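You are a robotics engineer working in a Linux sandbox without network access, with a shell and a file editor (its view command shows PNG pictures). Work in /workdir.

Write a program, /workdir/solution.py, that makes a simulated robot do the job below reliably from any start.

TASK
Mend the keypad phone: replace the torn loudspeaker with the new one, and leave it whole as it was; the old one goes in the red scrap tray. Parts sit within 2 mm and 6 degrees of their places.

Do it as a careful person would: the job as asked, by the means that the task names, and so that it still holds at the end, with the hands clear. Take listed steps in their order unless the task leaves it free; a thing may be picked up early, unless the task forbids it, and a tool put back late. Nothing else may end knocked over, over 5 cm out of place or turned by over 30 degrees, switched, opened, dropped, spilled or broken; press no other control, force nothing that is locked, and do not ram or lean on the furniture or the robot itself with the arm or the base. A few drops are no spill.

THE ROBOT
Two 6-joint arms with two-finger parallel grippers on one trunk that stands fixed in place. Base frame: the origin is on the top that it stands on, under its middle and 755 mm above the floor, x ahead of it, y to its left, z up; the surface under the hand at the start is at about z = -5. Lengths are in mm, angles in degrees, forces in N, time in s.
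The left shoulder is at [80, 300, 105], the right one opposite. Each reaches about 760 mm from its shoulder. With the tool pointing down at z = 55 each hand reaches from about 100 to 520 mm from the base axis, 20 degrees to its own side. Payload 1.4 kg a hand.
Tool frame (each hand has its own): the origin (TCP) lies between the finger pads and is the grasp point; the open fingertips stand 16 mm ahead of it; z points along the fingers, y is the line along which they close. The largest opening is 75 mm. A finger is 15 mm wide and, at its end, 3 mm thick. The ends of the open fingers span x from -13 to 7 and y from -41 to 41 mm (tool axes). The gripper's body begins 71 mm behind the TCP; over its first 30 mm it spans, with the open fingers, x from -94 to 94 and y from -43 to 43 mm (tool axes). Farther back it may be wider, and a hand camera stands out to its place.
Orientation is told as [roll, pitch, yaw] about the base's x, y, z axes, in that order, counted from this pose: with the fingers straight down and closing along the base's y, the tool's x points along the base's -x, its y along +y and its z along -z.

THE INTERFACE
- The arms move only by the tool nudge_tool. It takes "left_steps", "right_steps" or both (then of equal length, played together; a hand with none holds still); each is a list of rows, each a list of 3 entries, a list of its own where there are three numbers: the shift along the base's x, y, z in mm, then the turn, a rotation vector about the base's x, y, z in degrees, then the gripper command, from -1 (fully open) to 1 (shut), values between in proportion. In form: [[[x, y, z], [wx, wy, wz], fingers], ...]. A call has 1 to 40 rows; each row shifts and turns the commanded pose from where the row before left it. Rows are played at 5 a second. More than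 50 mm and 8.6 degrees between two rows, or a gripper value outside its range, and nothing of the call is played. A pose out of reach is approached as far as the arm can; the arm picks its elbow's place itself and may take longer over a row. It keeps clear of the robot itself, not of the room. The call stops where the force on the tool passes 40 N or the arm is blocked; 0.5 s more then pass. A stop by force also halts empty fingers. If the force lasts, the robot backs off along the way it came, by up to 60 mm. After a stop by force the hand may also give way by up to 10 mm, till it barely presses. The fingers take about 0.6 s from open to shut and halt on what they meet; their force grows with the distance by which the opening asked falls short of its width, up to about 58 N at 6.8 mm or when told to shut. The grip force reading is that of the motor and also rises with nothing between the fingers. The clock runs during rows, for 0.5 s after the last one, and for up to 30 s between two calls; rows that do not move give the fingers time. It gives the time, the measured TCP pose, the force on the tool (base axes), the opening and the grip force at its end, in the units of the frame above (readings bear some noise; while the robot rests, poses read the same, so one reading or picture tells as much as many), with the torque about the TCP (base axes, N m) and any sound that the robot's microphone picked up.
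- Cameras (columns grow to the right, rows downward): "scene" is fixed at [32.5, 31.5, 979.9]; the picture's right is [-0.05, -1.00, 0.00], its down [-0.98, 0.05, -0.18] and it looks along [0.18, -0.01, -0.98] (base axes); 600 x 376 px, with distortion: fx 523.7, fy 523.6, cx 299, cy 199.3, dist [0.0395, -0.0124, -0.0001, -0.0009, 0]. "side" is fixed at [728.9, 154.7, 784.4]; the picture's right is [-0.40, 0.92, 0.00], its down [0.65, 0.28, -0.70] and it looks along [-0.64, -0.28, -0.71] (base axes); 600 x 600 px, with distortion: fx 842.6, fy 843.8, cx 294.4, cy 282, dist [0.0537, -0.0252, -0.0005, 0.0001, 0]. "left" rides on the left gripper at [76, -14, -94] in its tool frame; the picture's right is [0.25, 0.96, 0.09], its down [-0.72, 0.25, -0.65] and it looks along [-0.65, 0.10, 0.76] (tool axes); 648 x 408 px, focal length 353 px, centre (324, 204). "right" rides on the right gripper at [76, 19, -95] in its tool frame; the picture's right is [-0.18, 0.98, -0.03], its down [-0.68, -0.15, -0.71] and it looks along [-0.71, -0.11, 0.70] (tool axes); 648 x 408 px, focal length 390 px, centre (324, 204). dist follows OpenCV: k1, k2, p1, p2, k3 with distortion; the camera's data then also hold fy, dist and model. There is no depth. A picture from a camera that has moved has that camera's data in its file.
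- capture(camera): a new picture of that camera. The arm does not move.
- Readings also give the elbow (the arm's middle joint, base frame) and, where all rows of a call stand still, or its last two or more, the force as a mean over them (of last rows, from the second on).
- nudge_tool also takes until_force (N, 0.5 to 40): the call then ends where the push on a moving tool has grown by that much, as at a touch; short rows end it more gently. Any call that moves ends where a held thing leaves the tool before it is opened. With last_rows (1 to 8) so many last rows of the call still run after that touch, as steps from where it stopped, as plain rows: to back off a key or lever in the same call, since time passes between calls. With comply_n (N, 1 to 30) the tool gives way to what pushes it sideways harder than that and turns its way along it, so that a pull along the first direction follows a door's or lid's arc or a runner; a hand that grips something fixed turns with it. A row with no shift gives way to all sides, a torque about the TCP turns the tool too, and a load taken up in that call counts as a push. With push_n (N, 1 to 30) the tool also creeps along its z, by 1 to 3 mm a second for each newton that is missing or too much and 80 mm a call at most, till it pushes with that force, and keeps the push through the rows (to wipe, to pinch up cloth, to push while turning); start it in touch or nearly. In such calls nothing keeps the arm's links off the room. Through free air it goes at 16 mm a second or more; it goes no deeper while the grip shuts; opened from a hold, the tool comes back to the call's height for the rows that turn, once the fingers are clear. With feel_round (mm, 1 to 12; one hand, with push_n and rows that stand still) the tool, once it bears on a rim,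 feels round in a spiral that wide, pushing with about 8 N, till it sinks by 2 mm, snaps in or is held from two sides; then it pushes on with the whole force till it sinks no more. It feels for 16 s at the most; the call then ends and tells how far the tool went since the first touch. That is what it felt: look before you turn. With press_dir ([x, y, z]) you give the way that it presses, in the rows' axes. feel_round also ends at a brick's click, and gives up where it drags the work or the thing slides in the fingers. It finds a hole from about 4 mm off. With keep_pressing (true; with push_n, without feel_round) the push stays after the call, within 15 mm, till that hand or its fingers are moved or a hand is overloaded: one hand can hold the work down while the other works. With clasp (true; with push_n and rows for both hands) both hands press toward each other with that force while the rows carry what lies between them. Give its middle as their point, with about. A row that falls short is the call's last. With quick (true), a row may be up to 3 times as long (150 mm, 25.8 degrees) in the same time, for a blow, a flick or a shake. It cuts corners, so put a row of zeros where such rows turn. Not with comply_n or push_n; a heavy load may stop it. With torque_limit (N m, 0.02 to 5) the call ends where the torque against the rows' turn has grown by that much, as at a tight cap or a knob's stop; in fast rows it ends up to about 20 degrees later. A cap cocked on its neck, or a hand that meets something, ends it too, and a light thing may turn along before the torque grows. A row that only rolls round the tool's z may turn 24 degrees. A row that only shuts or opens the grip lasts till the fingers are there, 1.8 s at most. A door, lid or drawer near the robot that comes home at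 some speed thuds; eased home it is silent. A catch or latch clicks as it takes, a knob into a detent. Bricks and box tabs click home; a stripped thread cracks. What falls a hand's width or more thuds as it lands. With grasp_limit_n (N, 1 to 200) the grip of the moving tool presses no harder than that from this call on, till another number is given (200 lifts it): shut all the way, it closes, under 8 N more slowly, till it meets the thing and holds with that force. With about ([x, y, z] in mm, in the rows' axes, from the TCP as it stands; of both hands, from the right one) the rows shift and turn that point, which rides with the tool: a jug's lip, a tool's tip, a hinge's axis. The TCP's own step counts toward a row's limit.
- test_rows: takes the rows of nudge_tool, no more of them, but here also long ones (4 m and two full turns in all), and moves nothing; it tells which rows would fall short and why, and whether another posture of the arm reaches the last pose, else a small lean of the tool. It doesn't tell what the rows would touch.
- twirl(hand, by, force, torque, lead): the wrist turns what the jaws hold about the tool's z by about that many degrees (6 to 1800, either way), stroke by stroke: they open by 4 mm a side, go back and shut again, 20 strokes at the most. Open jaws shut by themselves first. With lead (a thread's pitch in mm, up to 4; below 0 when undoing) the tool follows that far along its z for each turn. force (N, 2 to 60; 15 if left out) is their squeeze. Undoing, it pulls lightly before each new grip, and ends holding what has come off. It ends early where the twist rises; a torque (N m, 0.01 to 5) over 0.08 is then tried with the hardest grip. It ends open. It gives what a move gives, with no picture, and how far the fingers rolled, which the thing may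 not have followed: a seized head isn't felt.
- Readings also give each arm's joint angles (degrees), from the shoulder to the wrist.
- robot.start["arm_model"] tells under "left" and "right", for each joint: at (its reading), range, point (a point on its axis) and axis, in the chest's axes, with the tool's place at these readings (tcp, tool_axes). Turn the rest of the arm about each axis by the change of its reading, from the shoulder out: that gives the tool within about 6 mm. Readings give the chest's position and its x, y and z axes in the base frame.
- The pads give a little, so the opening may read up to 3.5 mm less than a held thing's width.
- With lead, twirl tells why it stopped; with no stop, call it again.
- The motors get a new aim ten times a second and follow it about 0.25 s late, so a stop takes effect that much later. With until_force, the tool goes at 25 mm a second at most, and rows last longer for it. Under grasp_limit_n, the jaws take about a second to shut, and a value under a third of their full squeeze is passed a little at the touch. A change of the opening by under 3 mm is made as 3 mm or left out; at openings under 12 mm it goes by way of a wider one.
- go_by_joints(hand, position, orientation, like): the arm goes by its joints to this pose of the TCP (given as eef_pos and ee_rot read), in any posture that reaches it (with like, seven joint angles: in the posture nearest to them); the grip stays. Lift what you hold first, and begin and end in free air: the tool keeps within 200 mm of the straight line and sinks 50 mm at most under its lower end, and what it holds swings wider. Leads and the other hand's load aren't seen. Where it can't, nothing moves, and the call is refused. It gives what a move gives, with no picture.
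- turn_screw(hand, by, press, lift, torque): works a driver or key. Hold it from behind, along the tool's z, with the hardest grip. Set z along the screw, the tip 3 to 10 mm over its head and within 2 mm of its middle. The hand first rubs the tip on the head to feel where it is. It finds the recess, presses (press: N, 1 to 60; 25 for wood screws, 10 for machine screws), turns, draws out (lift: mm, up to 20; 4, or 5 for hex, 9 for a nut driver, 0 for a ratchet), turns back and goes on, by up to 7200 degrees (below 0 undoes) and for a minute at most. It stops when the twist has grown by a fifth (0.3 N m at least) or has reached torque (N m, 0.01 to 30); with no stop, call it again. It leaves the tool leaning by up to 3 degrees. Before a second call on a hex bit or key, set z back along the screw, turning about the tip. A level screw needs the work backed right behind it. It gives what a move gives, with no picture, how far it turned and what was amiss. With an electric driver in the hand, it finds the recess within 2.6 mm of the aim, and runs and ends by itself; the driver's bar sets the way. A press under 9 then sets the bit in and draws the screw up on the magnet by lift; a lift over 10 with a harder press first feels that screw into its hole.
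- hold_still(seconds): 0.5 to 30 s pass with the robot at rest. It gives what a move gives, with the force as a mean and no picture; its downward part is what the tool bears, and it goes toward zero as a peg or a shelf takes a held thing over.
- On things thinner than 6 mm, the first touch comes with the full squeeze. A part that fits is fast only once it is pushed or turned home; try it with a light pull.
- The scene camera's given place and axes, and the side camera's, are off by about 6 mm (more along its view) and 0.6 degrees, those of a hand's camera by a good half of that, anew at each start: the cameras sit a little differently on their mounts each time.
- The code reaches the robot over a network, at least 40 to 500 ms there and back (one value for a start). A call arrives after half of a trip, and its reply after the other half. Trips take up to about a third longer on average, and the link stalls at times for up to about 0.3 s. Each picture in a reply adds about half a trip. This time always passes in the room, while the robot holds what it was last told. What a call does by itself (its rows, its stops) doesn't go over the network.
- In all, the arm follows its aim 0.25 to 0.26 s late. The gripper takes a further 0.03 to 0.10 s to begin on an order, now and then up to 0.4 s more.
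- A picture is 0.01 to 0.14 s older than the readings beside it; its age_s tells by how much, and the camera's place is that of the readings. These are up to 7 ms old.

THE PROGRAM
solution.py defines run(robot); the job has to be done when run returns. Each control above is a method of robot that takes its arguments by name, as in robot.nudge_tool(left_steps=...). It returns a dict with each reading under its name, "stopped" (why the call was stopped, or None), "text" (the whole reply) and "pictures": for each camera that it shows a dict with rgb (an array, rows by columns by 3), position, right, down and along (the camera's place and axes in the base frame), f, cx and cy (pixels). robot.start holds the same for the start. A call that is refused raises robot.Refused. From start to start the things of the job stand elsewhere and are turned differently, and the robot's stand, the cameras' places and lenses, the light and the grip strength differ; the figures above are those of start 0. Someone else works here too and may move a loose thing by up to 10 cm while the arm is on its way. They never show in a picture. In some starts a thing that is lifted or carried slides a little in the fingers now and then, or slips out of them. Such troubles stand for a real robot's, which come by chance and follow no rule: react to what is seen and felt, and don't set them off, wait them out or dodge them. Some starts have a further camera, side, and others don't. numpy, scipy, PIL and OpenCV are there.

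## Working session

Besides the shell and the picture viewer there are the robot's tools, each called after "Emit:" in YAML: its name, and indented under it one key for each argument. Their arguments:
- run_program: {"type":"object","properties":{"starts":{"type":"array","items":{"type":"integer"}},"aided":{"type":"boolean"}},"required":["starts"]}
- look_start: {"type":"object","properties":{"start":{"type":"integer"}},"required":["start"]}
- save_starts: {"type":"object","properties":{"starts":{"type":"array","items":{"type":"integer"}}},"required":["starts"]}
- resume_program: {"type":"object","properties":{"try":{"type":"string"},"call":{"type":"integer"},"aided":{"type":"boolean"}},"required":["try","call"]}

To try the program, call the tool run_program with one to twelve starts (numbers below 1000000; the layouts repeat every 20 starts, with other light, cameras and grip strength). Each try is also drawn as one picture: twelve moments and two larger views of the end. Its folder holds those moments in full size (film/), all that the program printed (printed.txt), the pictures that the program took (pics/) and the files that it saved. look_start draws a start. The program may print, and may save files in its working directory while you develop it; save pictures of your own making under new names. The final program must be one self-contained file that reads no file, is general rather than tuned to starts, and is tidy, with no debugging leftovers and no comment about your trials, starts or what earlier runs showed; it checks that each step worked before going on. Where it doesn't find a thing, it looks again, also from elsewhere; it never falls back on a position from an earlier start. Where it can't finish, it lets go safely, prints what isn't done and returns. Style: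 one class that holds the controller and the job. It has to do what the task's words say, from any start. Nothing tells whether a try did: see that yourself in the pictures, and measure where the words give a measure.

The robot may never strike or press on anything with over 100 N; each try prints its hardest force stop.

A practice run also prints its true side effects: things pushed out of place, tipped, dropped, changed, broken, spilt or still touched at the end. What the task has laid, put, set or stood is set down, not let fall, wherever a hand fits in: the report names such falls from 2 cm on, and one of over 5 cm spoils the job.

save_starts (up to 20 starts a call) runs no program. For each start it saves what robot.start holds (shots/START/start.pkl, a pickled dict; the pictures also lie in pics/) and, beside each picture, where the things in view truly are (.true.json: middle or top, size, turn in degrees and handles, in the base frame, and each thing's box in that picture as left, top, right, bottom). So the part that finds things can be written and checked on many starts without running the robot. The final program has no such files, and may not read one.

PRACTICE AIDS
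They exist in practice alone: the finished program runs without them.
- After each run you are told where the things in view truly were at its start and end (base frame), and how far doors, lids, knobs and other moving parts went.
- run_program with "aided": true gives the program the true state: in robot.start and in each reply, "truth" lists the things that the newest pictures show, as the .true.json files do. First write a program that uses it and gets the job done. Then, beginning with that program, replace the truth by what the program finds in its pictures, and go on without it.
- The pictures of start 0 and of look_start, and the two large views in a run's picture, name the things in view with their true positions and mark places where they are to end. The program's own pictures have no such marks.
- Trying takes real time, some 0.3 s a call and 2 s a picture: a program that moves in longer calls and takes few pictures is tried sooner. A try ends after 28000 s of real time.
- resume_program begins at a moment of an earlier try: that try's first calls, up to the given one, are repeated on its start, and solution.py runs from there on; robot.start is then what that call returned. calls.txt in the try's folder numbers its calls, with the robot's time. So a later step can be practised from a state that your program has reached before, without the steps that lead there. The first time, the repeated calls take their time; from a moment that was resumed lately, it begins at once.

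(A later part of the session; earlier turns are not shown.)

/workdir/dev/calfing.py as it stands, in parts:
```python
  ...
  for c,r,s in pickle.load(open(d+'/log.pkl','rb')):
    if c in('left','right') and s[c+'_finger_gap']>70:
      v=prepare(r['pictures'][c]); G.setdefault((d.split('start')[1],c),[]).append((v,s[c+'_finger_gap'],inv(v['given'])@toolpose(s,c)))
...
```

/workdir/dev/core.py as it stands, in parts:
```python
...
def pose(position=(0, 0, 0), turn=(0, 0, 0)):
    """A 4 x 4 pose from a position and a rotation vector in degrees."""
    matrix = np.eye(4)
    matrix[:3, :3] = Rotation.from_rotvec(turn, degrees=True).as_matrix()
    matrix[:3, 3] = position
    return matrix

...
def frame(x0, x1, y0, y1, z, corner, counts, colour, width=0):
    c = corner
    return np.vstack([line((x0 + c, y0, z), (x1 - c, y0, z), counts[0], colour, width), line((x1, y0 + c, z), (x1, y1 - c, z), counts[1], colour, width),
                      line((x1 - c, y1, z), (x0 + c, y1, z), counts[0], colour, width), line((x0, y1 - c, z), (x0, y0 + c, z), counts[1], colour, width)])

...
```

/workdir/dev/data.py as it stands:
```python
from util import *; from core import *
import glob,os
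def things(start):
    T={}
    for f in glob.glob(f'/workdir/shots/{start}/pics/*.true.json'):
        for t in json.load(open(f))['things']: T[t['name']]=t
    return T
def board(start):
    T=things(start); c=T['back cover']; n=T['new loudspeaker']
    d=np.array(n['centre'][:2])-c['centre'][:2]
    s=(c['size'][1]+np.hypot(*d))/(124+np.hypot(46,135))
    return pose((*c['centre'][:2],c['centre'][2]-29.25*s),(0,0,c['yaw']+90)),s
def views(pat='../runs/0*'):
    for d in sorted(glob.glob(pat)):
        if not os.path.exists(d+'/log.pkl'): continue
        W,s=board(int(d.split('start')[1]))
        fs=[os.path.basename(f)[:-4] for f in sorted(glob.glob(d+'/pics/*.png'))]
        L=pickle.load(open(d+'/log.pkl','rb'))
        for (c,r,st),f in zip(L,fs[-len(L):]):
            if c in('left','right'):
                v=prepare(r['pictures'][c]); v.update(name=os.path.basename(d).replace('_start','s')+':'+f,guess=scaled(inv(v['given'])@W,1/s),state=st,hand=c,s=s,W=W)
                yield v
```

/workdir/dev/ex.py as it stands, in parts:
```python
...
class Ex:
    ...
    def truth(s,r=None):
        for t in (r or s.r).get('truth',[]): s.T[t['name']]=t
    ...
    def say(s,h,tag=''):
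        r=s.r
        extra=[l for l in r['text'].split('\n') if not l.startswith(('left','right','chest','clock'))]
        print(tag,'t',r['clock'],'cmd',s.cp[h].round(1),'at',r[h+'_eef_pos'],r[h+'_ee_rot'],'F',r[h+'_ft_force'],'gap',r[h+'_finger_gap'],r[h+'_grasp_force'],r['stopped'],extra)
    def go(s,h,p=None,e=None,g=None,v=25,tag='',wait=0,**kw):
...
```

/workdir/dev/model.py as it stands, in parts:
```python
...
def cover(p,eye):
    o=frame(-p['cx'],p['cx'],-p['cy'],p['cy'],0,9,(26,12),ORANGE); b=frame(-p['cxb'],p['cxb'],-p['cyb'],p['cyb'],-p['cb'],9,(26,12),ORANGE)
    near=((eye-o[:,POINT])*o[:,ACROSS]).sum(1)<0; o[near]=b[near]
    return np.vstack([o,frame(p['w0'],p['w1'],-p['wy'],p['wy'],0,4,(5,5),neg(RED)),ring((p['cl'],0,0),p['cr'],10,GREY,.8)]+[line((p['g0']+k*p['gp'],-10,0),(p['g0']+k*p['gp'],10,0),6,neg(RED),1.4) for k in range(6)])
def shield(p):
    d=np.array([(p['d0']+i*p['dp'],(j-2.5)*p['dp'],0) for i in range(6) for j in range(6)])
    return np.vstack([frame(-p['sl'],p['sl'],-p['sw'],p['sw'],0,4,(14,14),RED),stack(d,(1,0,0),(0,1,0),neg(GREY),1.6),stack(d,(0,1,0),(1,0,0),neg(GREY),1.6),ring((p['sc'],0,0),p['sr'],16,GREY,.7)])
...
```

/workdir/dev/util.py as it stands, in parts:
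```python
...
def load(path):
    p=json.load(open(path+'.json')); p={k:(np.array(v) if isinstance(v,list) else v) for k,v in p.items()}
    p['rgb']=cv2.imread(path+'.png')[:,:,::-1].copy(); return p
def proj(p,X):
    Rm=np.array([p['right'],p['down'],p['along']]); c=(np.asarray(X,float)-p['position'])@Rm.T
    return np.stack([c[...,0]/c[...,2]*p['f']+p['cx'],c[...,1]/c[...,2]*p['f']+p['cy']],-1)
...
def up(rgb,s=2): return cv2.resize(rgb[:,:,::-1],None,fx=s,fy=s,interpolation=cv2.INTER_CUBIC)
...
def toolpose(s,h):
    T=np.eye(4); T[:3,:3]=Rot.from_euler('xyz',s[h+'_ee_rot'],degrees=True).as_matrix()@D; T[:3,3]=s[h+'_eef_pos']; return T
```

View /workdir/view/a.png

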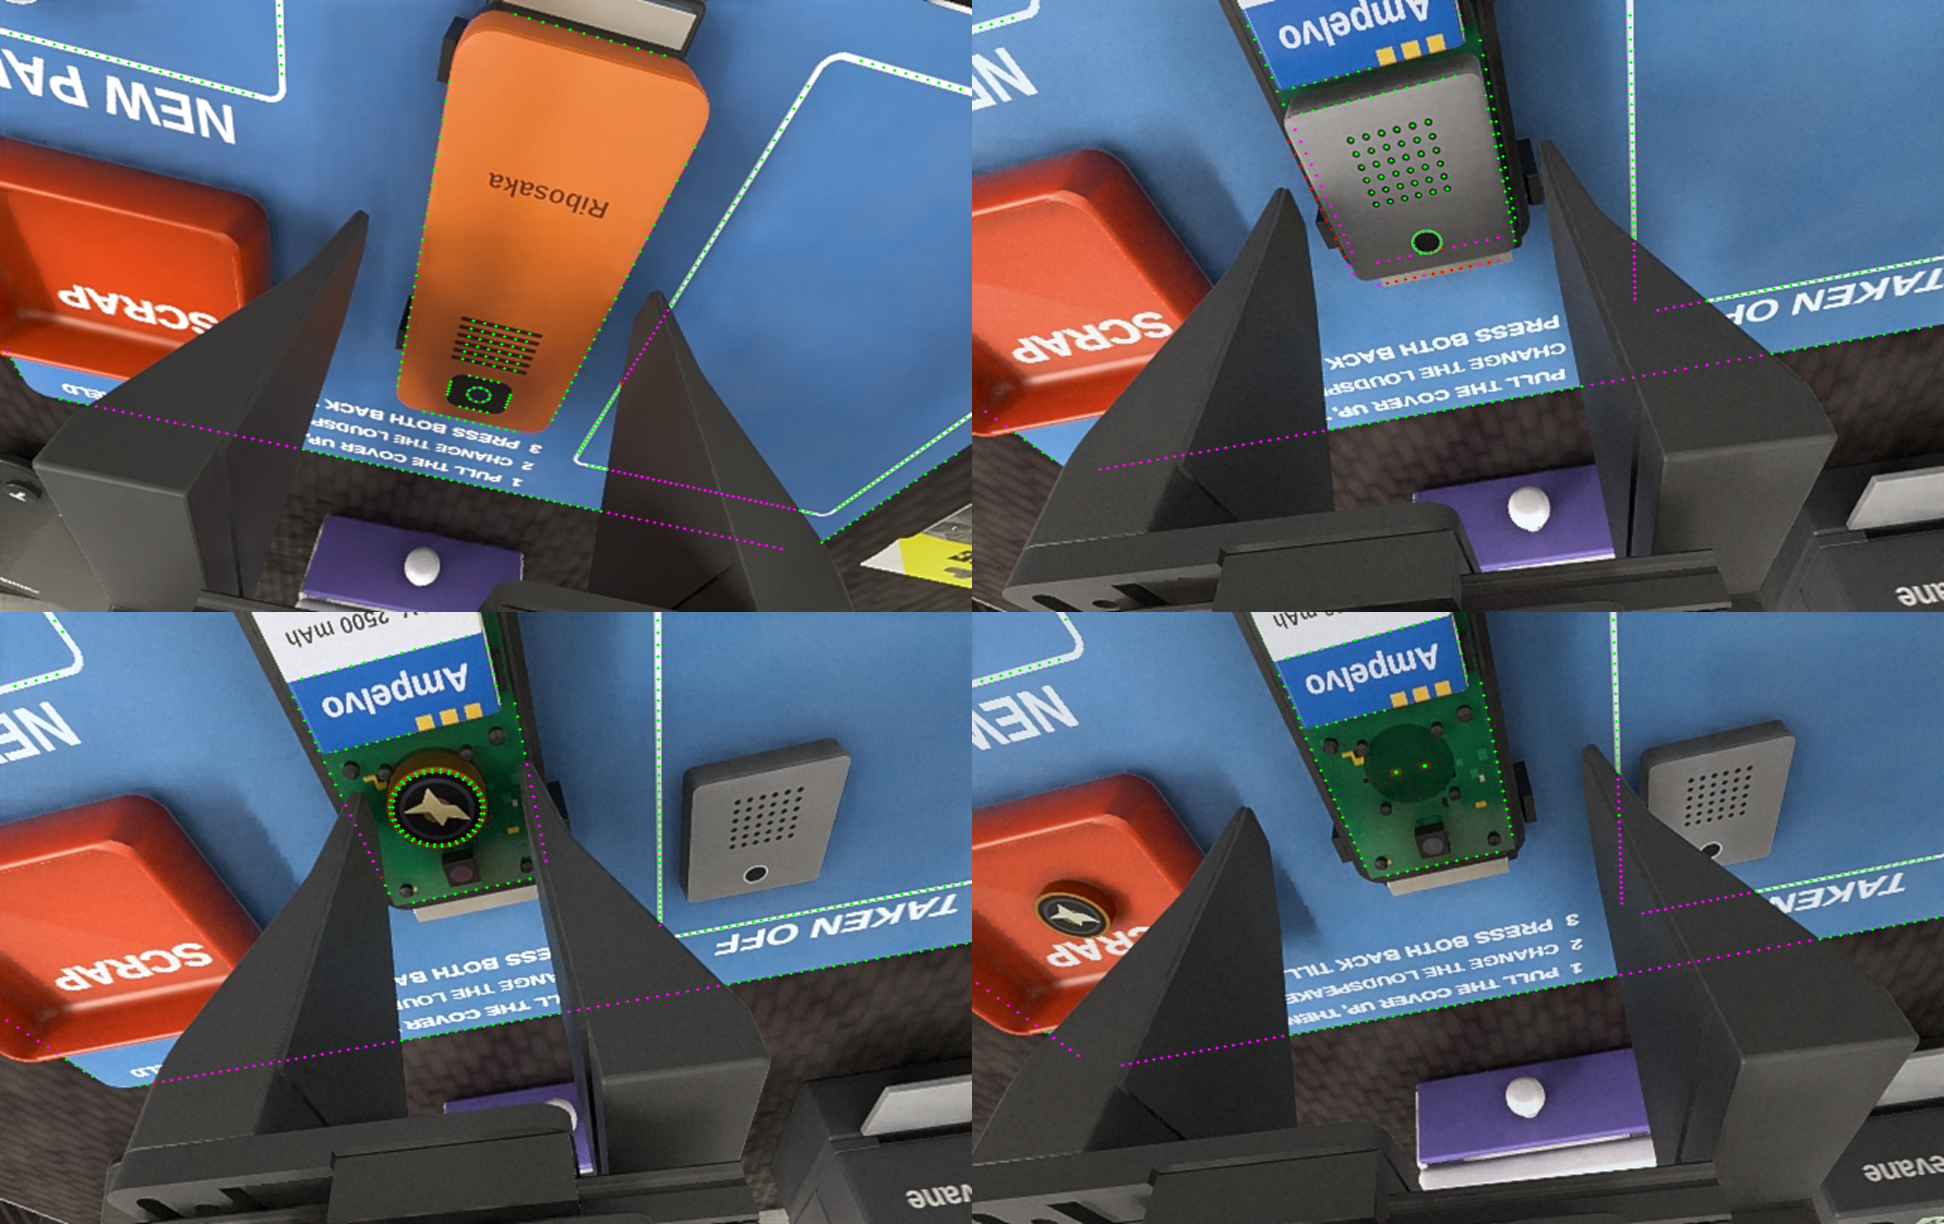

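```bash
cd /workdir/dev && cat > sol.py <<'EOF'
"""Replace the torn loudspeaker of a keypad phone.

The arms' readings are some millimetres and degrees off, so all work is done in the frame of the
repair board as the hand cameras see it: the origin lies on the mat under the phone's middle, x
points to the phone's lens end and z up. Lengths are board units: millimetres at nominal size.
A hand's frame lies between its fingertips and is unturned when it points down and closes along y.
A part's frame lies in the middle of its top face.
"""
from types import SimpleNamespace

import cv2
import numpy as np
from numpy.lib.stride_tricks import sliding_window_view
from numpy.linalg import inv, norm
from scipy.ndimage import gaussian_filter, gaussian_filter1d, maximum_filter
from scipy.spatial.transform import Rotation


# ---------------------------------------------------------------- poses

def pose(position=(0, 0, 0), turn=(0, 0, 0)):
    """A 4 x 4 pose from a position and a rotation vector in degrees."""
    matrix = np.eye(4)
    matrix[:3, :3] = Rotation.from_rotvec(turn, degrees=True).as_matrix()
    matrix[:3, 3] = position
    return matrix


def turn_of(matrix):
    return Rotation.from_matrix(matrix[:3, :3]).as_rotvec(degrees=True)


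def yaw_of(matrix):
    return np.degrees(np.arctan2(matrix[1, 0], matrix[0, 0]))


def tilt_of(matrix):
    return np.degrees(np.arccos(np.clip(matrix[2, 2], -1, 1)))


def transform(matrix, points):
    return np.asarray(points, float) @ matrix[:3, :3].T + matrix[:3, 3]


def scaled(matrix, factor):
    return pose(matrix[:3, 3] * factor, turn_of(matrix))


def change(start, end):
    """The shift and the turn from one pose to another, as six numbers."""
    return np.r_[end[:3, 3] - start[:3, 3], turn_of(end @ inv(start))]


def changed(matrix, by):
    return pose(matrix[:3, 3] + by[:3], turn_of(pose(turn=by[3:]) @ matrix))


def raised(matrix, height):
    return pose((0, 0, height)) @ matrix


# ---------------------------------------------------------------- what things look like
# A thing is a table of marks. A mark is a point on an edge, across which its colour rises, or,
# if it has a width, on a stripe of that colour. A mark with a side shows only from that side.
# A colour weighs red, green, blue and vividness.

POINT, ALONG, ACROSS, COLOUR, WIDTH, SIDE = slice(0, 3), slice(3, 6), slice(6, 9), slice(9, 13), 13, 14
LIGHT = np.array([.33, .34, .33, 0])
PALE = np.array([.8, .2, 0, 0])
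RED = np.array([.7, -.7, 0, 0])
ORANGE = np.array([.6, 0, -.4, 0])
GREEN = np.array([-.7, 1, 0, 0])
BLUE = np.array([-.5, 0, 1, 0])
VIVID = np.array([.1, .1, .1, .8])


def table(points, along, across, colour, width=0, side=0):
    marks = np.zeros((len(points), 15))
    marks[:, POINT], marks[:, ALONG], marks[:, ACROSS] = points, along, across
    marks[:, COLOUR], marks[:, WIDTH], marks[:, SIDE] = colour, width, side
    return marks


def line(start, end, spacing, colour, across=None, **kind):
    """Marks along a line; the colour lies to its left unless another way across is given."""
    way = np.subtract(end, start)
    count = max(round(norm(way) / spacing), 1)
    along = way / norm(way)
    if across is None:
        across = np.cross((0, 0, 1), along)
    return table(start + np.outer((np.arange(count) + .5) / count, way), along, across, colour, **kind)


def rectangle(xs, ys, z, corner, spacing, colour, **kind):
    """Marks along the straight parts of a rounded rectangle."""
    (x0, x1), (y0, y1), c = xs, ys, corner
    sides = [((x0 + c, y0, z), (x1 - c, y0, z)), ((x1, y0 + c, z), (x1, y1 - c, z)),
             ((x1 - c, y1, z), (x0 + c, y1, z)), ((x0, y1 - c, z), (x0, y0 + c, z))]
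    return np.vstack([line(start, end, spacing, colour, **kind) for start, end in sides])


def circle(x, radius, count, colour, **kind):
    angles = np.arange(count) * 2 * np.pi / count
    out = np.c_[np.cos(angles), np.sin(angles), np.zeros(count)]
    return table(radius * out + (x, 0, 0), np.cross((0, 0, 1), out), -out, colour, **kind)


def dots(points, colour, width):
    return np.vstack([table(points, (1, 0, 0), (0, 1, 0), colour, width),
                      table(points, (0, 1, 0), (1, 0, 0), colour, width)])


def finger(side, gap):
    """The outline of an open finger in the hand's frame, in millimetres."""
    knuckle, bend, outer, inner, corner, back = (
        (x, side * (gap / 2 + y), z) for x, y, z in
        [(-6.8, 12.4, 40), (-6.5, 7.5, 27.6), (-6.2, 2.8, 0), (-6.2, 0, 0), (5.1, 0, 0), (22.9, .2, 20)])
    return np.vstack([line(bend, knuckle, 2, VIVID, (0, side, 0))[1:],
                      line(outer, bend, 2, VIVID, (0, side, 0))[1:-1],
                      line(inner, outer, .35, VIVID, (0, 0, -1))[2:-2],
                      line(inner, corner, 1.4, VIVID, (0, -side, 0))[1:-1],
                      line(corner, back, 2, VIVID, (0, -side, 0))[1:]])


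MAT_EDGE = rectangle((-82.2, 165.9), (-209.1, 209.1), 0, 12, 5, BLUE)
MAT = np.vstack([MAT_EDGE[MAT_EDGE[:, 0] > -80],
                 rectangle((-67.5, 126.2), (60.45, 194.45), 0, 7, 3, PALE, width=1.6),
                 rectangle((-72.6, -18.9), (-194.7, -75.85), 0, 7, 3, PALE, width=1.6)])
INSIDE = np.vstack([line((2, -23.1, 24.1), (53, -23.1, 24.1), 3, GREEN),
                    line((57, -19, 24.1), (57, 19, 24.1), 3, GREEN),
                    line((53, 23.1, 24.1), (2, 23.1, 24.1), 3, GREEN),
                    line((-15.8, -18, 31.6), (-15.8, 18, 31.6), 2.5, PALE),
                    line((-14, -20.1, 31.6), (-1, -20.1, 31.6), 2.5, BLUE),
                    line((.8, -18, 31.6), (.8, 1, 31.6), 2.5, BLUE),
                    line((-1, 20.1, 31.6), (-14, 20.1, 31.6), 2.5, BLUE)])
COVER = np.vstack([rectangle((-61.2, 61.2), (-26.55, 26.55), 0, 9, 3.5, ORANGE, side=1),
                   rectangle((-62.05, 62.05), (-27.1, 27.1), -14.6, 9, 3.5, ORANGE, side=-1),
                   rectangle((37.45, 53.95), (-9.9, 9.9), 0, 4, 2, -PALE),
                   circle(45.75, 3.7, 10, LIGHT, width=.8),
                   *[line((x, -10, 0), (x, 10, 0), 4, -PALE, width=1.4) for x in 13.6 + 3.37 * np.arange(6)]])
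SHIELD = np.vstack([rectangle((-24.6, 24.6), (-21.6, 21.6), 0, 4, 3, PALE),
                    dots([(3.51 * i - 17.2, 3.51 * (j - 2.5), 0) for i, j in np.ndindex(6, 6)], -LIGHT, 1.6),
                    circle(14.7, 3.7, 12, LIGHT, width=.7),
                    circle(14.7, 3.2, 12, -LIGHT)])
TORN_SPEAKER = np.vstack([circle(0, 11.3, 36, ORANGE, width=1.5), circle(0, 10.55, 36, -ORANGE)])
NEW_SPEAKER = np.vstack([circle(0, 11.3, 36, PALE, width=1.5), circle(0, 10.55, 36, -PALE),
                         circle(0, 3.65, 20, LIGHT)])
TRAY = rectangle((-50, 50), (-52, 52), 0, 14, 8, RED)


def placed(marks, position):
    return marks + np.r_[position, np.zeros(12)]


# ---------------------------------------------------------------- finding things in pictures
# "seen" is always the pose of a thing in the camera's frame.

def prepare(picture):
    rgb = picture['rgb'].astype(np.float32)
    axes = Rotation.from_matrix(np.c_[picture['right'], picture['down'], picture['along']])
    return dict(picture, layers=np.dstack([rgb, np.ptp(rgb, axis=2)]),
                camera=pose(picture['position'], axes.as_rotvec(degrees=True)))


def project(view, points):
    xy = points[..., :2] / np.maximum(points[..., 2:], 1)
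    if 'dist' in view:
        square = np.minimum((xy ** 2).sum(-1, keepdims=True), 1.5)
        xy = xy * (1 + view['dist'][0] * square + view['dist'][1] * square ** 2)
    return xy * (view['f'], view.get('fy', view['f'])) + (view['cx'], view['cy'])


def sample(view, pixels):
    return cv2.remap(view['layers'], pixels.astype(np.float32), None, cv2.INTER_LINEAR,
                     borderMode=cv2.BORDER_REPLICATE)


def in_sight(view, seen, marks):
    points = transform(seen, marks[:, POINT])
    pixels = project(view, points)
    rows, columns = view['rgb'].shape[:2]
    facing = ((inv(seen)[:3, 3] - marks[:, POINT]) * marks[:, ACROSS]).sum(1) * marks[:, SIDE] >= 0
    return marks[facing & (points[:, 2] > 20) & (pixels > 3).all(1) & (pixels < (columns - 4, rows - 4)).all(1)]


def measure(view, seen, marks, reach):
    """Seek each mark within so many pixels across it. Gives pixels, normals and weights."""
    points = transform(seen, marks[:, POINT])
    pixels = project(view, points)
    along = project(view, points + marks[:, ALONG] @ seen[:3, :3].T) - pixels
    along /= norm(along, axis=1, keepdims=True)
    normals = along[:, ::-1] * (1, -1)
    zoom = ((project(view, points + marks[:, ACROSS] @ seen[:3, :3].T) - pixels) * normals).sum(1)
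    normals[zoom < 0] *= -1

    margin = 18
    offsets = np.arange(-2 * reach - margin, 2 * reach + margin + 1) / 2
    grid = pixels[:, None] + offsets[None, :, None] * normals[:, None]
    profiles = sum(sample(view, grid + k * along[:, None]) for k in (-1, 0, 1)) / 3
    slopes = 2 * gaussian_filter1d((profiles * marks[:, None, COLOUR]).sum(2), 1.6, axis=1, order=1)

    stripe = marks[:, WIDTH, None] > 0
    half = stripe * np.round(marks[:, WIDTH] * abs(zoom)).clip(2, 12).astype(int)[:, None]
    steps = np.arange(margin - 1, len(offsets) - margin + 1)
    rise = np.take_along_axis(slopes, steps - half, 1)
    fall = np.take_along_axis(slopes, steps + half, 1) * np.where(stripe, -1, 1)
    before, middle, after = sliding_window_view(rise + fall, 3, axis=1).transpose(2, 0, 1)
    strength = np.minimum(rise, fall)[:, 1:-1] * ((middle > before) & (middle >= after))
    offsets = offsets[margin:-margin]
    best = np.arange(len(marks)), np.argmax(strength * np.exp(-.5 * (offsets / reach) ** 2), axis=1)
    peaks = offsets + (.25 * (after - before) / np.maximum(2 * middle - before - after, 1e-6)).clip(-.5, .5)
    return pixels + peaks[best][:, None] * normals, normals, np.clip((strength[best] - 3) / 9, 0, 1)


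def misfit(view, seen, marks, pixels, normals, centre):
    """How far the marks lie from where they were found, and how a shift or a turn changes that."""
    points = transform(seen, marks[:, POINT])
    gradient = np.c_[normals, -(normals * points[:, :2]).sum(1) / points[:, 2]] * (view['f'] / points[:, 2:])
    errors = ((project(view, points) - pixels) * normals).sum(1)
    return errors, np.c_[gradient, np.radians(np.cross(points - centre, gradient))]


def fit(view, guess, marks, reaches, doubt, pivot=(0, 0, 0)):
    """Refine a pose. The doubt is the guess's likely error in shift and in turn about the pivot."""
    seen = guess
    prior = np.diag(np.repeat(doubt, 3) ** -2.)
    for reach in reaches:
        shown = in_sight(view, seen, marks)
        if len(shown) < 10:
            return SimpleNamespace(seen=guess, hits=0, share=0)
        pixels, normals, quality = measure(view, seen, shown, reach)
        for spread in np.geomspace(reach, max(.5, reach / 8), 6):
            centre = transform(seen, pivot)
            errors, jacobian = misfit(view, seen, shown, pixels, normals, centre)
            weights = quality / (1 + (errors / spread) ** 2) ** 2 / spread ** 2
            drift = np.r_[centre - transform(guess, pivot), turn_of(seen @ inv(guess))]
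            step = -np.linalg.solve((jacobian.T * weights) @ jacobian + prior,
                                    jacobian.T @ (weights * errors) + prior @ drift)
            seen = pose(centre + step[:3], step[3:]) @ pose(-centre) @ seen
    hits = int(((abs(errors) < 1) & (quality > 0)).sum())
    return SimpleNamespace(seen=seen, hits=hits, share=hits / max(len(shown), .6 * len(marks)))


def best_of(fits):
    return max(fits, key=lambda found: found.hits)


def search(view, guess, marks, radius, step, yaws, count=1):
    """Slide and turn a thing's top face in its plane. Gives the poses at which it shows best."""
    marks = marks[marks[:, 2] == 0]
    points, stripe = marks[:, POINT], marks[:, WIDTH, None] > 0
    reach = marks[:, ACROSS] * (marks[:, WIDTH, None] / 2 + step)
    probes = np.array([points + reach * ~stripe, points - reach, points + np.where(stripe, reach, -reach)])
    inner, border = int(radius / step), int(norm(probes, axis=2).max() / step) + 1
    axis = np.arange(-inner - border, inner + border + 1) * step
    plane = np.dstack(np.meshgrid(axis, axis, [0], indexing='ij'))
    colours, kinds = np.unique(marks[:, COLOUR].astype(np.float32), axis=0, return_inverse=True)
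    layers = (sample(view, project(view, transform(guess, plane))) @ colours.T).transpose(2, 0, 1).copy()
    windows = sliding_window_view(layers, (2 * inner + 1,) * 2, axis=(1, 2))
    scores = []
    for yaw in yaws:
        cells = np.round(transform(pose(turn=(0, 0, yaw)), probes) / step).astype(int) + border
        on, beside, opposite = windows[kinds.ravel(), cells[..., 0], cells[..., 1]]
        scores.append(gaussian_filter((on - np.maximum(beside, opposite)).clip(-10, 25).mean(0), .6))
    scores = np.array(scores)
    peaks = np.argwhere(scores == maximum_filter(scores, 5))
    peaks = peaks[np.argsort(-scores[tuple(peaks.T)])[:count]]
    return [guess @ pose(((i - inner) * step, (j - inner) * step, 0), (0, 0, yaws[k])) for k, i, j in peaks]
EOF
cat > t4.py <<'EOF'
from util import *; from sol import *
import data,time
for st in range(20):
    S=pickle.load(open(f'../shots/{st}/start.pkl','rb')); W,s=data.board(st); o=''
    for cam in ('scene','side'):
        if cam not in S['pictures']: continue
        v=prepare(S['pictures'][cam]); t=time.time()
        marks=np.vstack([MAT,placed(COVER,(0,0,36.6))])
        C=[g for size in (.9,.96,1.02,1.08) for g in search(v,scaled(inv(v['camera'])@pose((280,0,0)),1/size),MAT_EDGE[::4],200,8,range(-180,180,3),2)]
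        F=[fit(v,g,marks,(8,4,2),(30,1)) for g in C]; f=best_of(F)
        B=v['camera']@f.seen; ray=B[:3,3]-v['camera'][:3,3]; sc=-v['camera'][2,3]/ray[2]
        o+=f"{cam} {f.hits} {f.share:.2f} {(v['camera'][:3,3]+sc*ray-W[:3,3]).round()} {yaw_of(B)-yaw_of(W):.1f} {sc/s:.3f} t{time.time()-t:.1f} | "
    print(st,W[:2,3],round(s,2),o)
EOF
python3 t4.py
```

```text
0 [257. -40.] 0.94 scene 567 0.94 [ 5. -1. -1.] -0.7 1.013 t0.3 | side 445 0.86 [ 8.  0. -1.] -0.4 0.993 t0.3 | 
1 [267. -34.] 0.93 scene 546 0.90 [ 9. -7. -3.] 0.1 1.004 t0.3 | side 387 0.64 [-3. 13. -3.] -0.1 0.986 t0.3 | 
2 [250. -50.] 1.08 scene 562 0.93 [ 1. -0.  1.] 0.2 1.005 t0.3 | side 404 0.67 [17. -0.  1.] 0.7 1.001 t0.3 | 
3 [246.  11.] 0.95 scene 538 0.89 [ 8. -2.  3.] 0.1 0.993 t0.3 | side 383 0.63 [-1. -4.  3.] 0.3 1.002 t0.3 | 
4 [251.  50.] 1.02 scene 580 0.96 [-2. -4. -4.] 0.8 1.012 t0.3 | side 481 0.80 [ 1.  7. -4.] -0.0 0.997 t0.3 | 
5 [257. -70.] 0.99 scene 567 0.94 [-2. -1.  2.] -0.3 1.002 t0.3 | side 507 0.84 [1. 4. 2.] 0.1 0.996 t0.3 | 
6 [216.  11.] 1.08 scene 435 0.94 [ 7. 10. -6.] -0.1 1.010 t0.3 | side 487 0.80 [-6. -2. -6.] 0.3 0.996 t0.3 | 
7 [252.  -9.] 0.93 scene 570 0.94 [ 9. -6. -2.] 0.5 1.005 t0.3 | side 530 0.88 [-13.  -1.  -2.] -0.1 1.012 t0.3 | 
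8 [262. -91.] 0.94 scene 523 0.86 [-5.  6.  1.] -0.8 0.979 t0.3 | side 459 0.87 [1. 6. 1.] -0.8 0.994 t0.2 | 
9 [221. -11.] 0.93 scene 559 0.92 [ -1. -11.   1.] -1.0 1.006 t0.3 | side 291 0.48 [12. -1.  1.] -0.2 1.004 t0.3 | 
10 [289. -73.] 0.99 scene 560 0.93 [10.  5. -0.] 0.0 1.015 t0.3 | side 453 0.94 [-4.  3. -0.] -0.4 1.004 t0.2 | 
11 [219. -63.] 1.08 scene 534 0.92 [-12.  13.   1.] -0.1 0.994 t0.2 | side 456 0.91 [-9. -1.  1.] -0.2 1.002 t0.2 | 
12 [279.   7.] 0.95 scene 533 0.88 [ 8. -2. -0.] 0.1 0.998 t0.3 | side 543 0.90 [ 2. -5. -0.] 0.1 0.997 t0.3 | 
13 [262. -13.] 1.06 scene 557 0.92 [-4.  2. -3.] 0.7 1.015 t0.3 | side 425 0.70 [ 5. -9. -3.] 0.1 1.021 t0.3 | 
14 [262.  30.] 0.96 scene 439 0.94 [-7.  9. -1.] -0.0 1.006 t0.3 | side 440 0.73 [ 6. -0. -1.] 0.0 1.003 t0.3 | 
15 [247.  21.] 1.01 scene 569 0.94 [ 2.  8. -2.] -0.4 1.006 t0.3 | side 403 0.88 [-1.  1. -2.] 0.0 1.006 t0.3 | 
16 [246. -26.] 1.03 scene 577 0.95 [-0. -5. -4.] 0.1 1.010 t0.3 | side 533 0.89 [-7. -4. -4.] 0.2 1.006 t0.3 | 
17 [224.  34.] 1.04 scene 531 0.88 [-8.  6. -6.] -0.7 1.014 t0.3 | side 468 0.77 [-2. -0. -6.] -0.4 1.005 t0.4 | 
18 [230.  13.] 1.05 scene 567 0.94 [ 1. -6.  1.] -0.2 1.001 t0.3 | side 443 0.92 [-4.  1.  1.] 0.0 1.000 t0.3 | 
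19 [271. -24.] 0.97 scene 566 0.94 [-22.  -4.  -2.] 0.5 1.025 t0.3 | side 562 0.93 [ 4.  6. -2.] 0.4 1.007 t0.3 | 
```

```bash
cd /workdir/dev && cp sol.py head.py && cat > tail.py <<'EOF'


# ---------------------------------------------------------------- the job

FINGERTIPS = pose((0, 0, -16))  # from the TCP, in mm
FULL_GAP = 75                   # mm
EASY_REACH = 425                # mm from an arm's first axis, with the hand pointing down
CLEAR = 42                      # a height at which things pass over the phone and the tray
TRIES = 6


class Trouble(Exception):
    """A step did not work."""


class PhoneRepair:
    def __init__(self, robot):
        self.robot = robot
        self.state = robot.start
        self.board = None  # the board's rough pose in the base frame
        self.arms = [SimpleNamespace(
            name=name,
            home=self.tcp(name),
            aim=self.tcp(name),  # the commanded TCP pose
            lag=np.zeros(6),     # how far the aim lies from where the free arm rests
            fingers=-1,
            axis=np.add(robot.start['chest position'], robot.start['arm_model'][name]['point'][0]),
            scale=1,             # mm to a board unit
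            mount=None,          # the hand's pose in its camera's frame, in mm
            bias=np.zeros(6),    # from the hand's pose as read to its true pose
        ) for name in ('right', 'left')]
        self.arm = self.arms[0]

        def part(name, marks, seat, width, height, depth, squeeze, rest=None, start=None):
            return SimpleNamespace(name=name, marks=marks, seat=pose(seat), rest=rest and pose(rest),
                                   pose=pose(start or seat), round=rest is None,
                                   width=width, height=height, depth=depth, squeeze=squeeze)

        self.cover = part('back cover', COVER, (0, 0, 36.6), 54, 14.6, 8, 30, rest=(56, 94, 14.6))
        self.shield = part('shield', SHIELD, (31.05, 0, 34), 44, 10, 6.5, 25, rest=(-38, 88, 10))
        self.torn = part('torn loudspeaker', TORN_SPEAKER, (22, 0, 31), 24, 7, 4.5, 15)
        self.new = part('new loudspeaker', NEW_SPEAKER, (22, 0, 31), 24, 7, 4.5, 15, start=(-46, -135, 15))
        self.tray = pose((57, -135, 11))
        self.landmarks = np.vstack([MAT, placed(COVER, self.cover.seat[:3, 3])])

    # ------------------------------------------------------------ moving

    def tcp(self, name):
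        turn = Rotation.from_euler('xyz', self.state[name + '_ee_rot'], degrees=True)
        return pose(self.state[name + '_eef_pos'], turn.as_rotvec(degrees=True))

    def read(self, what):
        return self.state[f'{self.arm.name}_{what}']

    def hand_as_read(self):
        return scaled(inv(self.board) @ self.tcp(self.arm.name) @ FINGERTIPS, 1 / self.arm.scale)

    def hand(self):
        return changed(self.hand_as_read(), self.arm.bias)

    def tcp_for(self, hand):
        return self.board @ scaled(changed(hand, -self.arm.bias), self.arm.scale) @ inv(FINGERTIPS)

    def command(self, aim, pace=20, **options):
        """Move the commanded pose in a straight line. Tells whether all rows were played."""
        arm = self.arm
        way = change(arm.aim, aim)
        count = int(np.clip(np.ceil(max(norm(way[:3]) / pace, norm(way[3:]) / 5)), 1, 40))
        row = [(way[:3] / count).tolist(), (way[3:] / count).tolist(), arm.fingers]
        self.state = self.robot.nudge_tool(**{arm.name + '_steps': [row] * count}, **options)
        played = not self.state['stopped'] and 'out of reach' not in self.state['text']
        arm.aim = aim if played else self.tcp(arm.name)
        return played

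    def move(self, goal, within=3, pace=20):
        """Bring the hand to a pose in free air, correcting for its soft joints."""
        arm, target = self.arm, self.tcp_for(goal)
        far = norm(change(self.hand(), goal)[:3]) > 12
        aim = changed(target, arm.lag * (.5 if far else 1))
        for _ in range(15):
            if not self.command(aim, pace):
                raise Trouble(f'the {arm.name} arm is blocked or out of reach')
            arm.lag = change(self.tcp(arm.name), aim).clip(-15, 15)
            miss = change(self.hand(), goal)
            if norm(miss[:3]) < within and norm(miss[3:]) < within:
                break
            aim = changed(target, arm.lag)

    def open_to(self, width):
        self.arm.fingers = max(1 - 2 * width * self.arm.scale / FULL_GAP, -1)
        self.command(self.arm.aim)

    def shut(self, squeeze):
        self.arm.fingers = 1
        self.command(self.arm.aim, grasp_limit_n=squeeze)

    def rise_to(self, height):
        hand = self.hand()
        if hand[2, 3] < height - 2:
            self.move(raised(hand, height - hand[2, 3]), within=2, pace=10)

    def travel(self, goal, within=3):
        """Take the empty hand over the work to a pose."""
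        self.rise_to(CLEAR + 8)
        if goal[2, 3] < CLEAR + 8:
            self.move(raised(goal, CLEAR + 8 - goal[2, 3]))
        self.move(goal, within)

    def withdraw(self):
        if norm(change(self.arm.aim, self.arm.home)) > 1:
            self.rise_to(CLEAR + 30)
            self.arm.fingers = -1
            self.command(self.arm.home, pace=30)

    def use(self, arm):
        if arm is not self.arm:
            self.withdraw()
            self.arm = arm

    def stretch(self, arm, *places):
        return max(norm((transform(self.board, place[:3, 3] * arm.scale) - arm.axis)[:2]) for place in places)

    def choose_arm(self, *places):
        if self.stretch(self.arm, *places) > EASY_REACH:
            self.use(min(self.arms, key=lambda arm: self.stretch(arm, *places)))

    # ------------------------------------------------------------ seeing

    def capture(self, camera):
        return prepare(self.robot.capture(camera=camera)['pictures'][camera])

    def find_board(self):
        for camera in ('scene', 'side') * 2:
            if camera not in self.robot.start['pictures']:
                continue
            view = self.capture(camera)
            bench = inv(view['camera']) @ pose((280, 0, 0))
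            found = best_of(fit(view, guess, self.landmarks, (8, 4, 2), (30, 1))
                            for size in np.arange(.84, 1.2, .06)
                            for guess in search(view, scaled(bench, 1 / size), MAT_EDGE[::4], 240, 8,
                                                range(-180, 180, 3), 2))
            if found.share > .55:
                ray = view['camera'][:3, :3] @ found.seen[:3, 3]
                scale = -view['camera'][2, 3] / ray[2]
                self.board = pose(view['camera'][:3, 3] + scale * ray, (0, 0, yaw_of(view['camera'] @ found.seen)))
                for arm in self.arms:
                    arm.scale = scale
                return
        raise Trouble('the repair board is not to be seen')

    def camera(self):
        return self.hand() @ inv(scaled(self.arm.mount, 1 / self.arm.scale))

    def take_bearing(self, seen):
        self.arm.bias = change(self.hand_as_read(), inv(seen) @ scaled(self.arm.mount, 1 / self.arm.scale))

    def look(self, unsure=0):
        """Take a picture from the hand, and learn from the board in it where the hand truly is."""
        view = self.capture(self.arm.name)
        guess, pivot = inv(self.camera()), self.hand()[:3, 3]
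        swings = np.arange(-unsure, unsure + 1, 2.5)
        found = best_of(fit(view, pose(turn=(tilt, pan, 0)) @ guess, self.landmarks, (14, 7, 3, 2),
                            (2 + 2 * unsure, .7 + unsure), pivot) for tilt in swings for pan in swings)
        view['hits'] = found.hits
        if found.hits > 40:
            self.take_bearing(found.seen)
        return view

    def recognise(self, view, part, guesses):
        """The part's pose, if it shows near one of the guessed poses."""
        camera = self.camera()
        yaws = [0] if part.round else np.arange(-6, 7, 1.5)
        found = best_of(fit(view, seen, part.marks, (5, 3, 2), (5, 8))
                        for guess in guesses for seen in search(view, inv(camera) @ guess, part.marks, 9, .6, yaws))
        if found.share < .55:
            return None
        there = camera @ found.seen
        return there @ pose(turn=(0, 0, -yaw_of(there))) if part.round else there

    def scan(self, view, part):
        """The part's pose, if it shows anywhere round its last place."""
        camera = self.camera()
        yaws = [0] if part.round else range(-180, 180, 4)
        level = inv(camera) @ pose((*part.pose[:2, 3], part.height + 4))
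        return self.recognise(view, part, [camera @ seen for seen in search(
            view, level, part.marks, 150, 1 if part.round else 2, yaws, 12)])

    def find(self, part):
        for shift in [(0, 0, 22), (-30, 0, 70), (-60, 60, 70), (-60, -60, 70), (30, 50, 70), (30, -50, 70)]:
            self.arm.fingers = -1
            vantage = part.pose[:3, 3] + shift
            self.travel(pose((*vantage[:2], max(vantage[2], CLEAR + 8))))
            view = self.look()
            there = self.recognise(view, part, [part.pose])
            if there is None:
                there = self.scan(view, part)
            if there is not None:
                part.pose = there
                return
        raise Trouble(f'the {part.name} is not to be seen')

    def find_tray(self, view):
        camera = self.camera()
        self.tray = camera @ search(view, inv(camera) @ pose(self.tray[:3, 3]), TRAY, 120, 8, range(-45, 45, 15))[0]

    def calibrate(self):
        """Find where the fingertips are in the hand's camera: by their outline, then by touch."""
        arm, views = self.arm, []
        for place in [(-30, 0, 85), (-40, 25, 60), (-25, -20, 60)]:
            self.move(pose(place), within=6, pace=30)
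            if arm.mount is None:
                arm.mount = inv(self.capture(arm.name)['camera']) @ self.tcp(arm.name) @ FINGERTIPS
            views.append(self.look(unsure=0 if views else 10))
        outline = np.vstack([finger(side, self.read('finger_gap')) for side in (1, -1)])
        brightest = dict(views[0], layers=np.max([view['layers'] for view in views], axis=0))
        found = fit(brightest, arm.mount, outline, (20, 10, 5, 2), (4, .1))
        if found.share < .6:
            raise Trouble(f'the {arm.name} fingers are not to be seen')
        arm.mount = found.seen

        top = self.cover.seat
        self.shut(20)
        self.move(raised(top, 14))
        self.look()
        self.command(changed(self.tcp_for(raised(top, -10)), arm.lag), pace=4)
        self.look()
        camera, hand = self.camera(), self.hand()
        lowest = transform(hand, [(-5.6, 0, 0), (5.6, 0, 0)])[:, 2].min()
        arm.scale *= (camera[2, 3] - lowest) / (camera[2, 3] - top[2, 3])
        self.take_bearing(inv(camera))
        self.rise_to(CLEAR + 12)

    # ------------------------------------------------------------ handling

    def holds(self, part):
        return abs(self.read('finger_gap') / self.arm.scale - part.width + 1) < 4

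    def in_hand(self, part, grip):
        """See how the part lies in the fingers now, given how it lay before."""
        view = self.look()
        guess = self.hand() @ grip
        there = self.recognise(view, part, [guess]) if self.holds(part) else None
        part.pose = guess if there is None else there
        if there is None:
            raise Trouble(f'the {part.name} slipped from the fingers')
        return inv(self.hand()) @ there

    def pick(self, part):
        """Grip a part and pull it free. Gives its pose in the hand."""
        self.open_to(part.width + 12)
        level = lambda: pose(part.pose[:3, 3], (0, 0, yaw_of(part.pose)))
        self.travel(raised(level(), 7), within=2)
        there = self.recognise(self.look(), part, [part.pose])
        if there is None:
            raise Trouble(f'the {part.name} has moved')
        part.pose = there
        self.move(raised(level(), 3), within=1.5, pace=5)
        self.move(raised(level(), -part.depth), within=1, pace=4)
        self.look()
        self.shut(part.squeeze)
        grip = self.in_hand(part, inv(self.hand()) @ part.pose)
        start = self.hand()[2, 3]
        for _ in range(20):
            self.command(raised(self.arm.aim, 4), pace=2)
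            if self.hand()[2, 3] > start + 5:
                return grip
        raise Trouble(f'the {part.name} does not come off')

    def carry(self, part, grip, place):
        height = CLEAR + part.height - part.depth
        self.rise_to(height)
        grip = self.in_hand(part, grip)
        goal = place @ inv(grip)
        self.move(raised(goal, height - goal[2, 3]), pace=12)
        return self.in_hand(part, grip)

    def lay(self, part, grip, place, within):
        self.move(raised(place, 9) @ inv(grip), within=2, pace=6)
        grip = self.in_hand(part, grip)
        self.move(raised(place, 5) @ inv(grip), within, pace=4)
        grip = self.in_hand(part, grip)
        for _ in range(6):
            self.command(raised(self.arm.aim, -3), pace=2)
            grip = self.in_hand(part, grip)
            if part.pose[2, 3] < place[2, 3] + .6:
                break
        self.open_to(part.width + 10)
        self.rise_to(CLEAR + 8)

    def lies_at(self, part, place, within):
        miss = change(part.pose, place)
        return norm(miss[:2]) < within and abs(miss[2]) < within + 1.5 and norm(miss[3:]) < 3 * within

    def transfer(self, part, place, within):
        for _ in range(TRIES):
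            self.choose_arm(part.pose, place)
            self.find(part)
            if self.lies_at(part, place, within):
                return
            try:
                self.lay(part, self.carry(part, self.pick(part), place), place, min(within / 2, 2))
            except Trouble as trouble:
                print('Trying again:', trouble)
                self.open_to(part.width + 12)
        raise Trouble(f'the {part.name} does not go to its place')

    def press(self, part):
        self.shut(30)
        self.travel(raised(part.seat, 8), within=1.5)
        for _ in range(18):
            self.command(raised(self.arm.aim, -5), pace=3)
            if 'click' in self.state['text']:
                break
        self.look()
        self.find(part)

    def run(self):
        self.find_board()
        for arm in sorted(self.arms, key=lambda arm: -self.stretch(arm, self.cover.seat, self.cover.rest)):
            self.use(arm)
            self.calibrate()
        self.landmarks = MAT
        self.transfer(self.cover, self.cover.rest, 10)
        self.landmarks = np.vstack([MAT, INSIDE])
        self.transfer(self.shield, self.shield.rest, 10)
        self.transfer(self.torn, self.tray, 10)
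        self.transfer(self.new, self.new.seat, 1.2)
        self.transfer(self.shield, self.shield.seat, 1.2)
        self.press(self.shield)
        self.landmarks = MAT
        self.transfer(self.cover, self.cover.seat, 1.2)
        self.press(self.cover)
        self.withdraw()


def run(robot):
    PhoneRepair(robot).run()
EOF
cat > dbg.py <<'EOF'
"""dev wrapper: logs everything"""
import sys,pickle,time,traceback,functools,importlib
import numpy as np
import sol
from sol import *
np.set_printoptions(precision=1,suppress=True,linewidth=250,floatmode='fixed')
def six(T): return None if T is None else np.r_[T[:3,3],turn_of(T)]
class Spy:
    def __init__(s,r): s.r=r; s.start=r.start; s.Refused=r.Refused; s.n=0; s.truth={}
    def __getattr__(s,k):
        def f(**kw):
            o=getattr(s.r,k)(**kw); s.n+=1
            for t in o.get('truth',[]): s.truth[t['name']]=t
            return o
        return f
class Dbg(PhoneRepair):
    def __init__(s,robot):
        super().__init__(Spy(robot)); s.moves=[]; s.looks=[]; s.snaps={}; s.depth=0
    def say(s,*a): print(f'{s.robot.n:4d}'+' '*(s.depth+1),*a)
    def command(s,aim,*a,**k):
        ok=super().command(aim,*a,**k); r=s.state
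        s.moves.append(dict(n=s.robot.n,arm=s.arm.name,aim=aim,tcp=s.tcp(s.arm.name),hand=s.hand(),q=s.read('joint angles'),F=s.read('ft_force'),M=s.read('moment'),gap=s.read('finger_gap'),gf=s.read('grasp_force'),t=r['clock'],by=[f.name for f in traceback.extract_stack() if f.filename.endswith('sol.py')]))
        ex=[l for l in r['text'].split('\n') if not l.startswith(('left_','right_','chest','clock')) and 'joints allow' not in l]
        if ex or not ok: s.say('!!',r['stopped'],ex,'F',s.read('ft_force'),'lag',change(s.tcp(s.arm.name),aim)[:3])
        return ok
    def look(s,*a,**k):
        b=s.arm.bias.copy(); g=inv(s.camera()); v=super().look(*a,**k); v['n']=s.robot.n
        s.looks.append(dict(n=s.robot.n,arm=s.arm.name,guess=g,seen=inv(s.camera()),hand=s.hand(),scale=s.arm.scale,bias=s.arm.bias,nmarks=len(s.landmarks),hits=v['hits'],parts=[]))
        s.say('look',s.arm.name[0],'hits',v['hits'],'hand',six(s.hand()),'dbias',s.arm.bias-b,'gap',s.read('finger_gap'))
        return v
    def recognise(s,view,part,guesses,*a,**k):
        keep=[]; old=sol.best_of
        def spy(f): keep.append(old(f)); return keep[-1]
        sol.best_of=spy
        try: T=super().recognise(view,part,guesses,*a,**k)
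        finally: sol.best_of=old
        if keep:
            if 'n' in view: s.looks[-1]['parts'].append(dict(name=part.name,seen=keep[-1].seen,share=keep[-1].share,ok=T is not None,guess=guesses[0]))
            s.say('   see',part.name,f'{keep[-1].share:.2f}',six(T),'' if T is None else f'inhand {six(inv(s.hand())@T)}')
        return T
    def snap(s):
        s.snaps.setdefault(s.robot.n,pickle.dumps({k:v for k,v in s.__dict__.items() if k not in('robot','state','moves','looks','snaps','depth')}))
def wrap(name):
    f=getattr(PhoneRepair,name)
    def g(s,*a,**k):
        if s.depth==0: s.snap()
        s.say('>',name,*[x.name for x in a if hasattr(x,'name')],f"t={s.state['clock']}"); s.depth+=1
        try: return f(s,*a,**k)
        finally:
            if name=='calibrate': s.say('scale',round(s.arm.scale,4),'bias',s.arm.bias,'cam',inv(s.arm.mount)[:3,3])
            if name=='find_board': s.say('scale',round(s.arm.scale,4),six(s.board))
            s.depth-=1
    setattr(Dbg,name,g)
for n in 'find_board calibrate transfer find pick carry lay seat press withdraw scrap find_tray pull'.split():
    if hasattr(PhoneRepair,n): wrap(n)
def run(robot,job=None,resume=None):
    out=sys.stdout; sys.stdout=open('out.txt','w',buffering=1); d=Dbg(robot) if not resume else None
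    if resume:
        L=pickle.load(open(f'/workdir/runs/{resume[0]}/dbg.pkl','rb')); robot.start.setdefault('arm_model',L['arm_model']); robot.start.setdefault('pictures',{'scene':0})
        d=Dbg(robot); d.__dict__.update(pickle.loads(L['snaps'][resume[1]])); d.robot.n=resume[1]
    t=time.time()
    try: (job or Dbg.run)(d)
    except Exception: traceback.print_exc(file=sys.stdout)
    pickle.dump(dict(moves=d.moves,looks=d.looks,snaps=d.snaps,arm_model=robot.start['arm_model'],chest=robot.start['chest position']),open('dbg.pkl','wb'))
    sys.stdout.close(); sys.stdout=out
    L=open('out.txt').read().split('\n')
    print('\n'.join([l[:110] for l in L if l and not l[:4].strip().isdigit()][-6:]),f"\ncalls {d.robot.n} looks {len(d.looks)} sim {d.state['clock']} real {time.time()-t:.0f} clicks {sum('click' in l for l in L)}")
EOF
cat head.py tail.py > sol.py
cat > ../solution.py <<'EOF'
import sys; sys.path.insert(0,'/workdir/dev')
from dbg import run
EOF
python3 -c "
import pickle;S=pickle.load(open('../shots/0/start.pkl','rb'));print(S['arm_model']['right'])"
```

```text
{'at': [0.4, 26.79, 0.0, 73.55, 82.0, 89.7, 0.35], 'range': [[-148.0, 173.0], [-88.0, 118.0], [0.0, 0.0], [2.0, 175.0], [-88.0, 88.0], [2.0, 178.0], [-118.0, 118.0]], 'point': [[60.0, -300.0, -40.9], [80.0, -299.8, 0.0], [80.0, -299.8, 0.0], [199.0, -299.0, 235.7], [450.8, -297.2, 250.8], [487.2, -297.0, 175.2], [446.3, -297.1, 141.5]], 'axis': [[0.0, 0.0, 1.0], [-0.0071, 1.0, 0.0], [0.0, 0.0, 0.0], [-0.0071, 1.0, 0.0], [-0.0071, 1.0, 0.0], [-0.9991, -0.0071, 0.0408], [-0.0408, 0.0049, -0.9992]], 'slides': [False, False, False, False, False, False, False], 'tcp': [397.0, -296.5, 12.4], 'tool_axes': [[-0.9992, -0.001, 0.0408], [-0.0008, 1.0, 0.0049], [-0.0408, 0.0049, -0.9992]]}
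```

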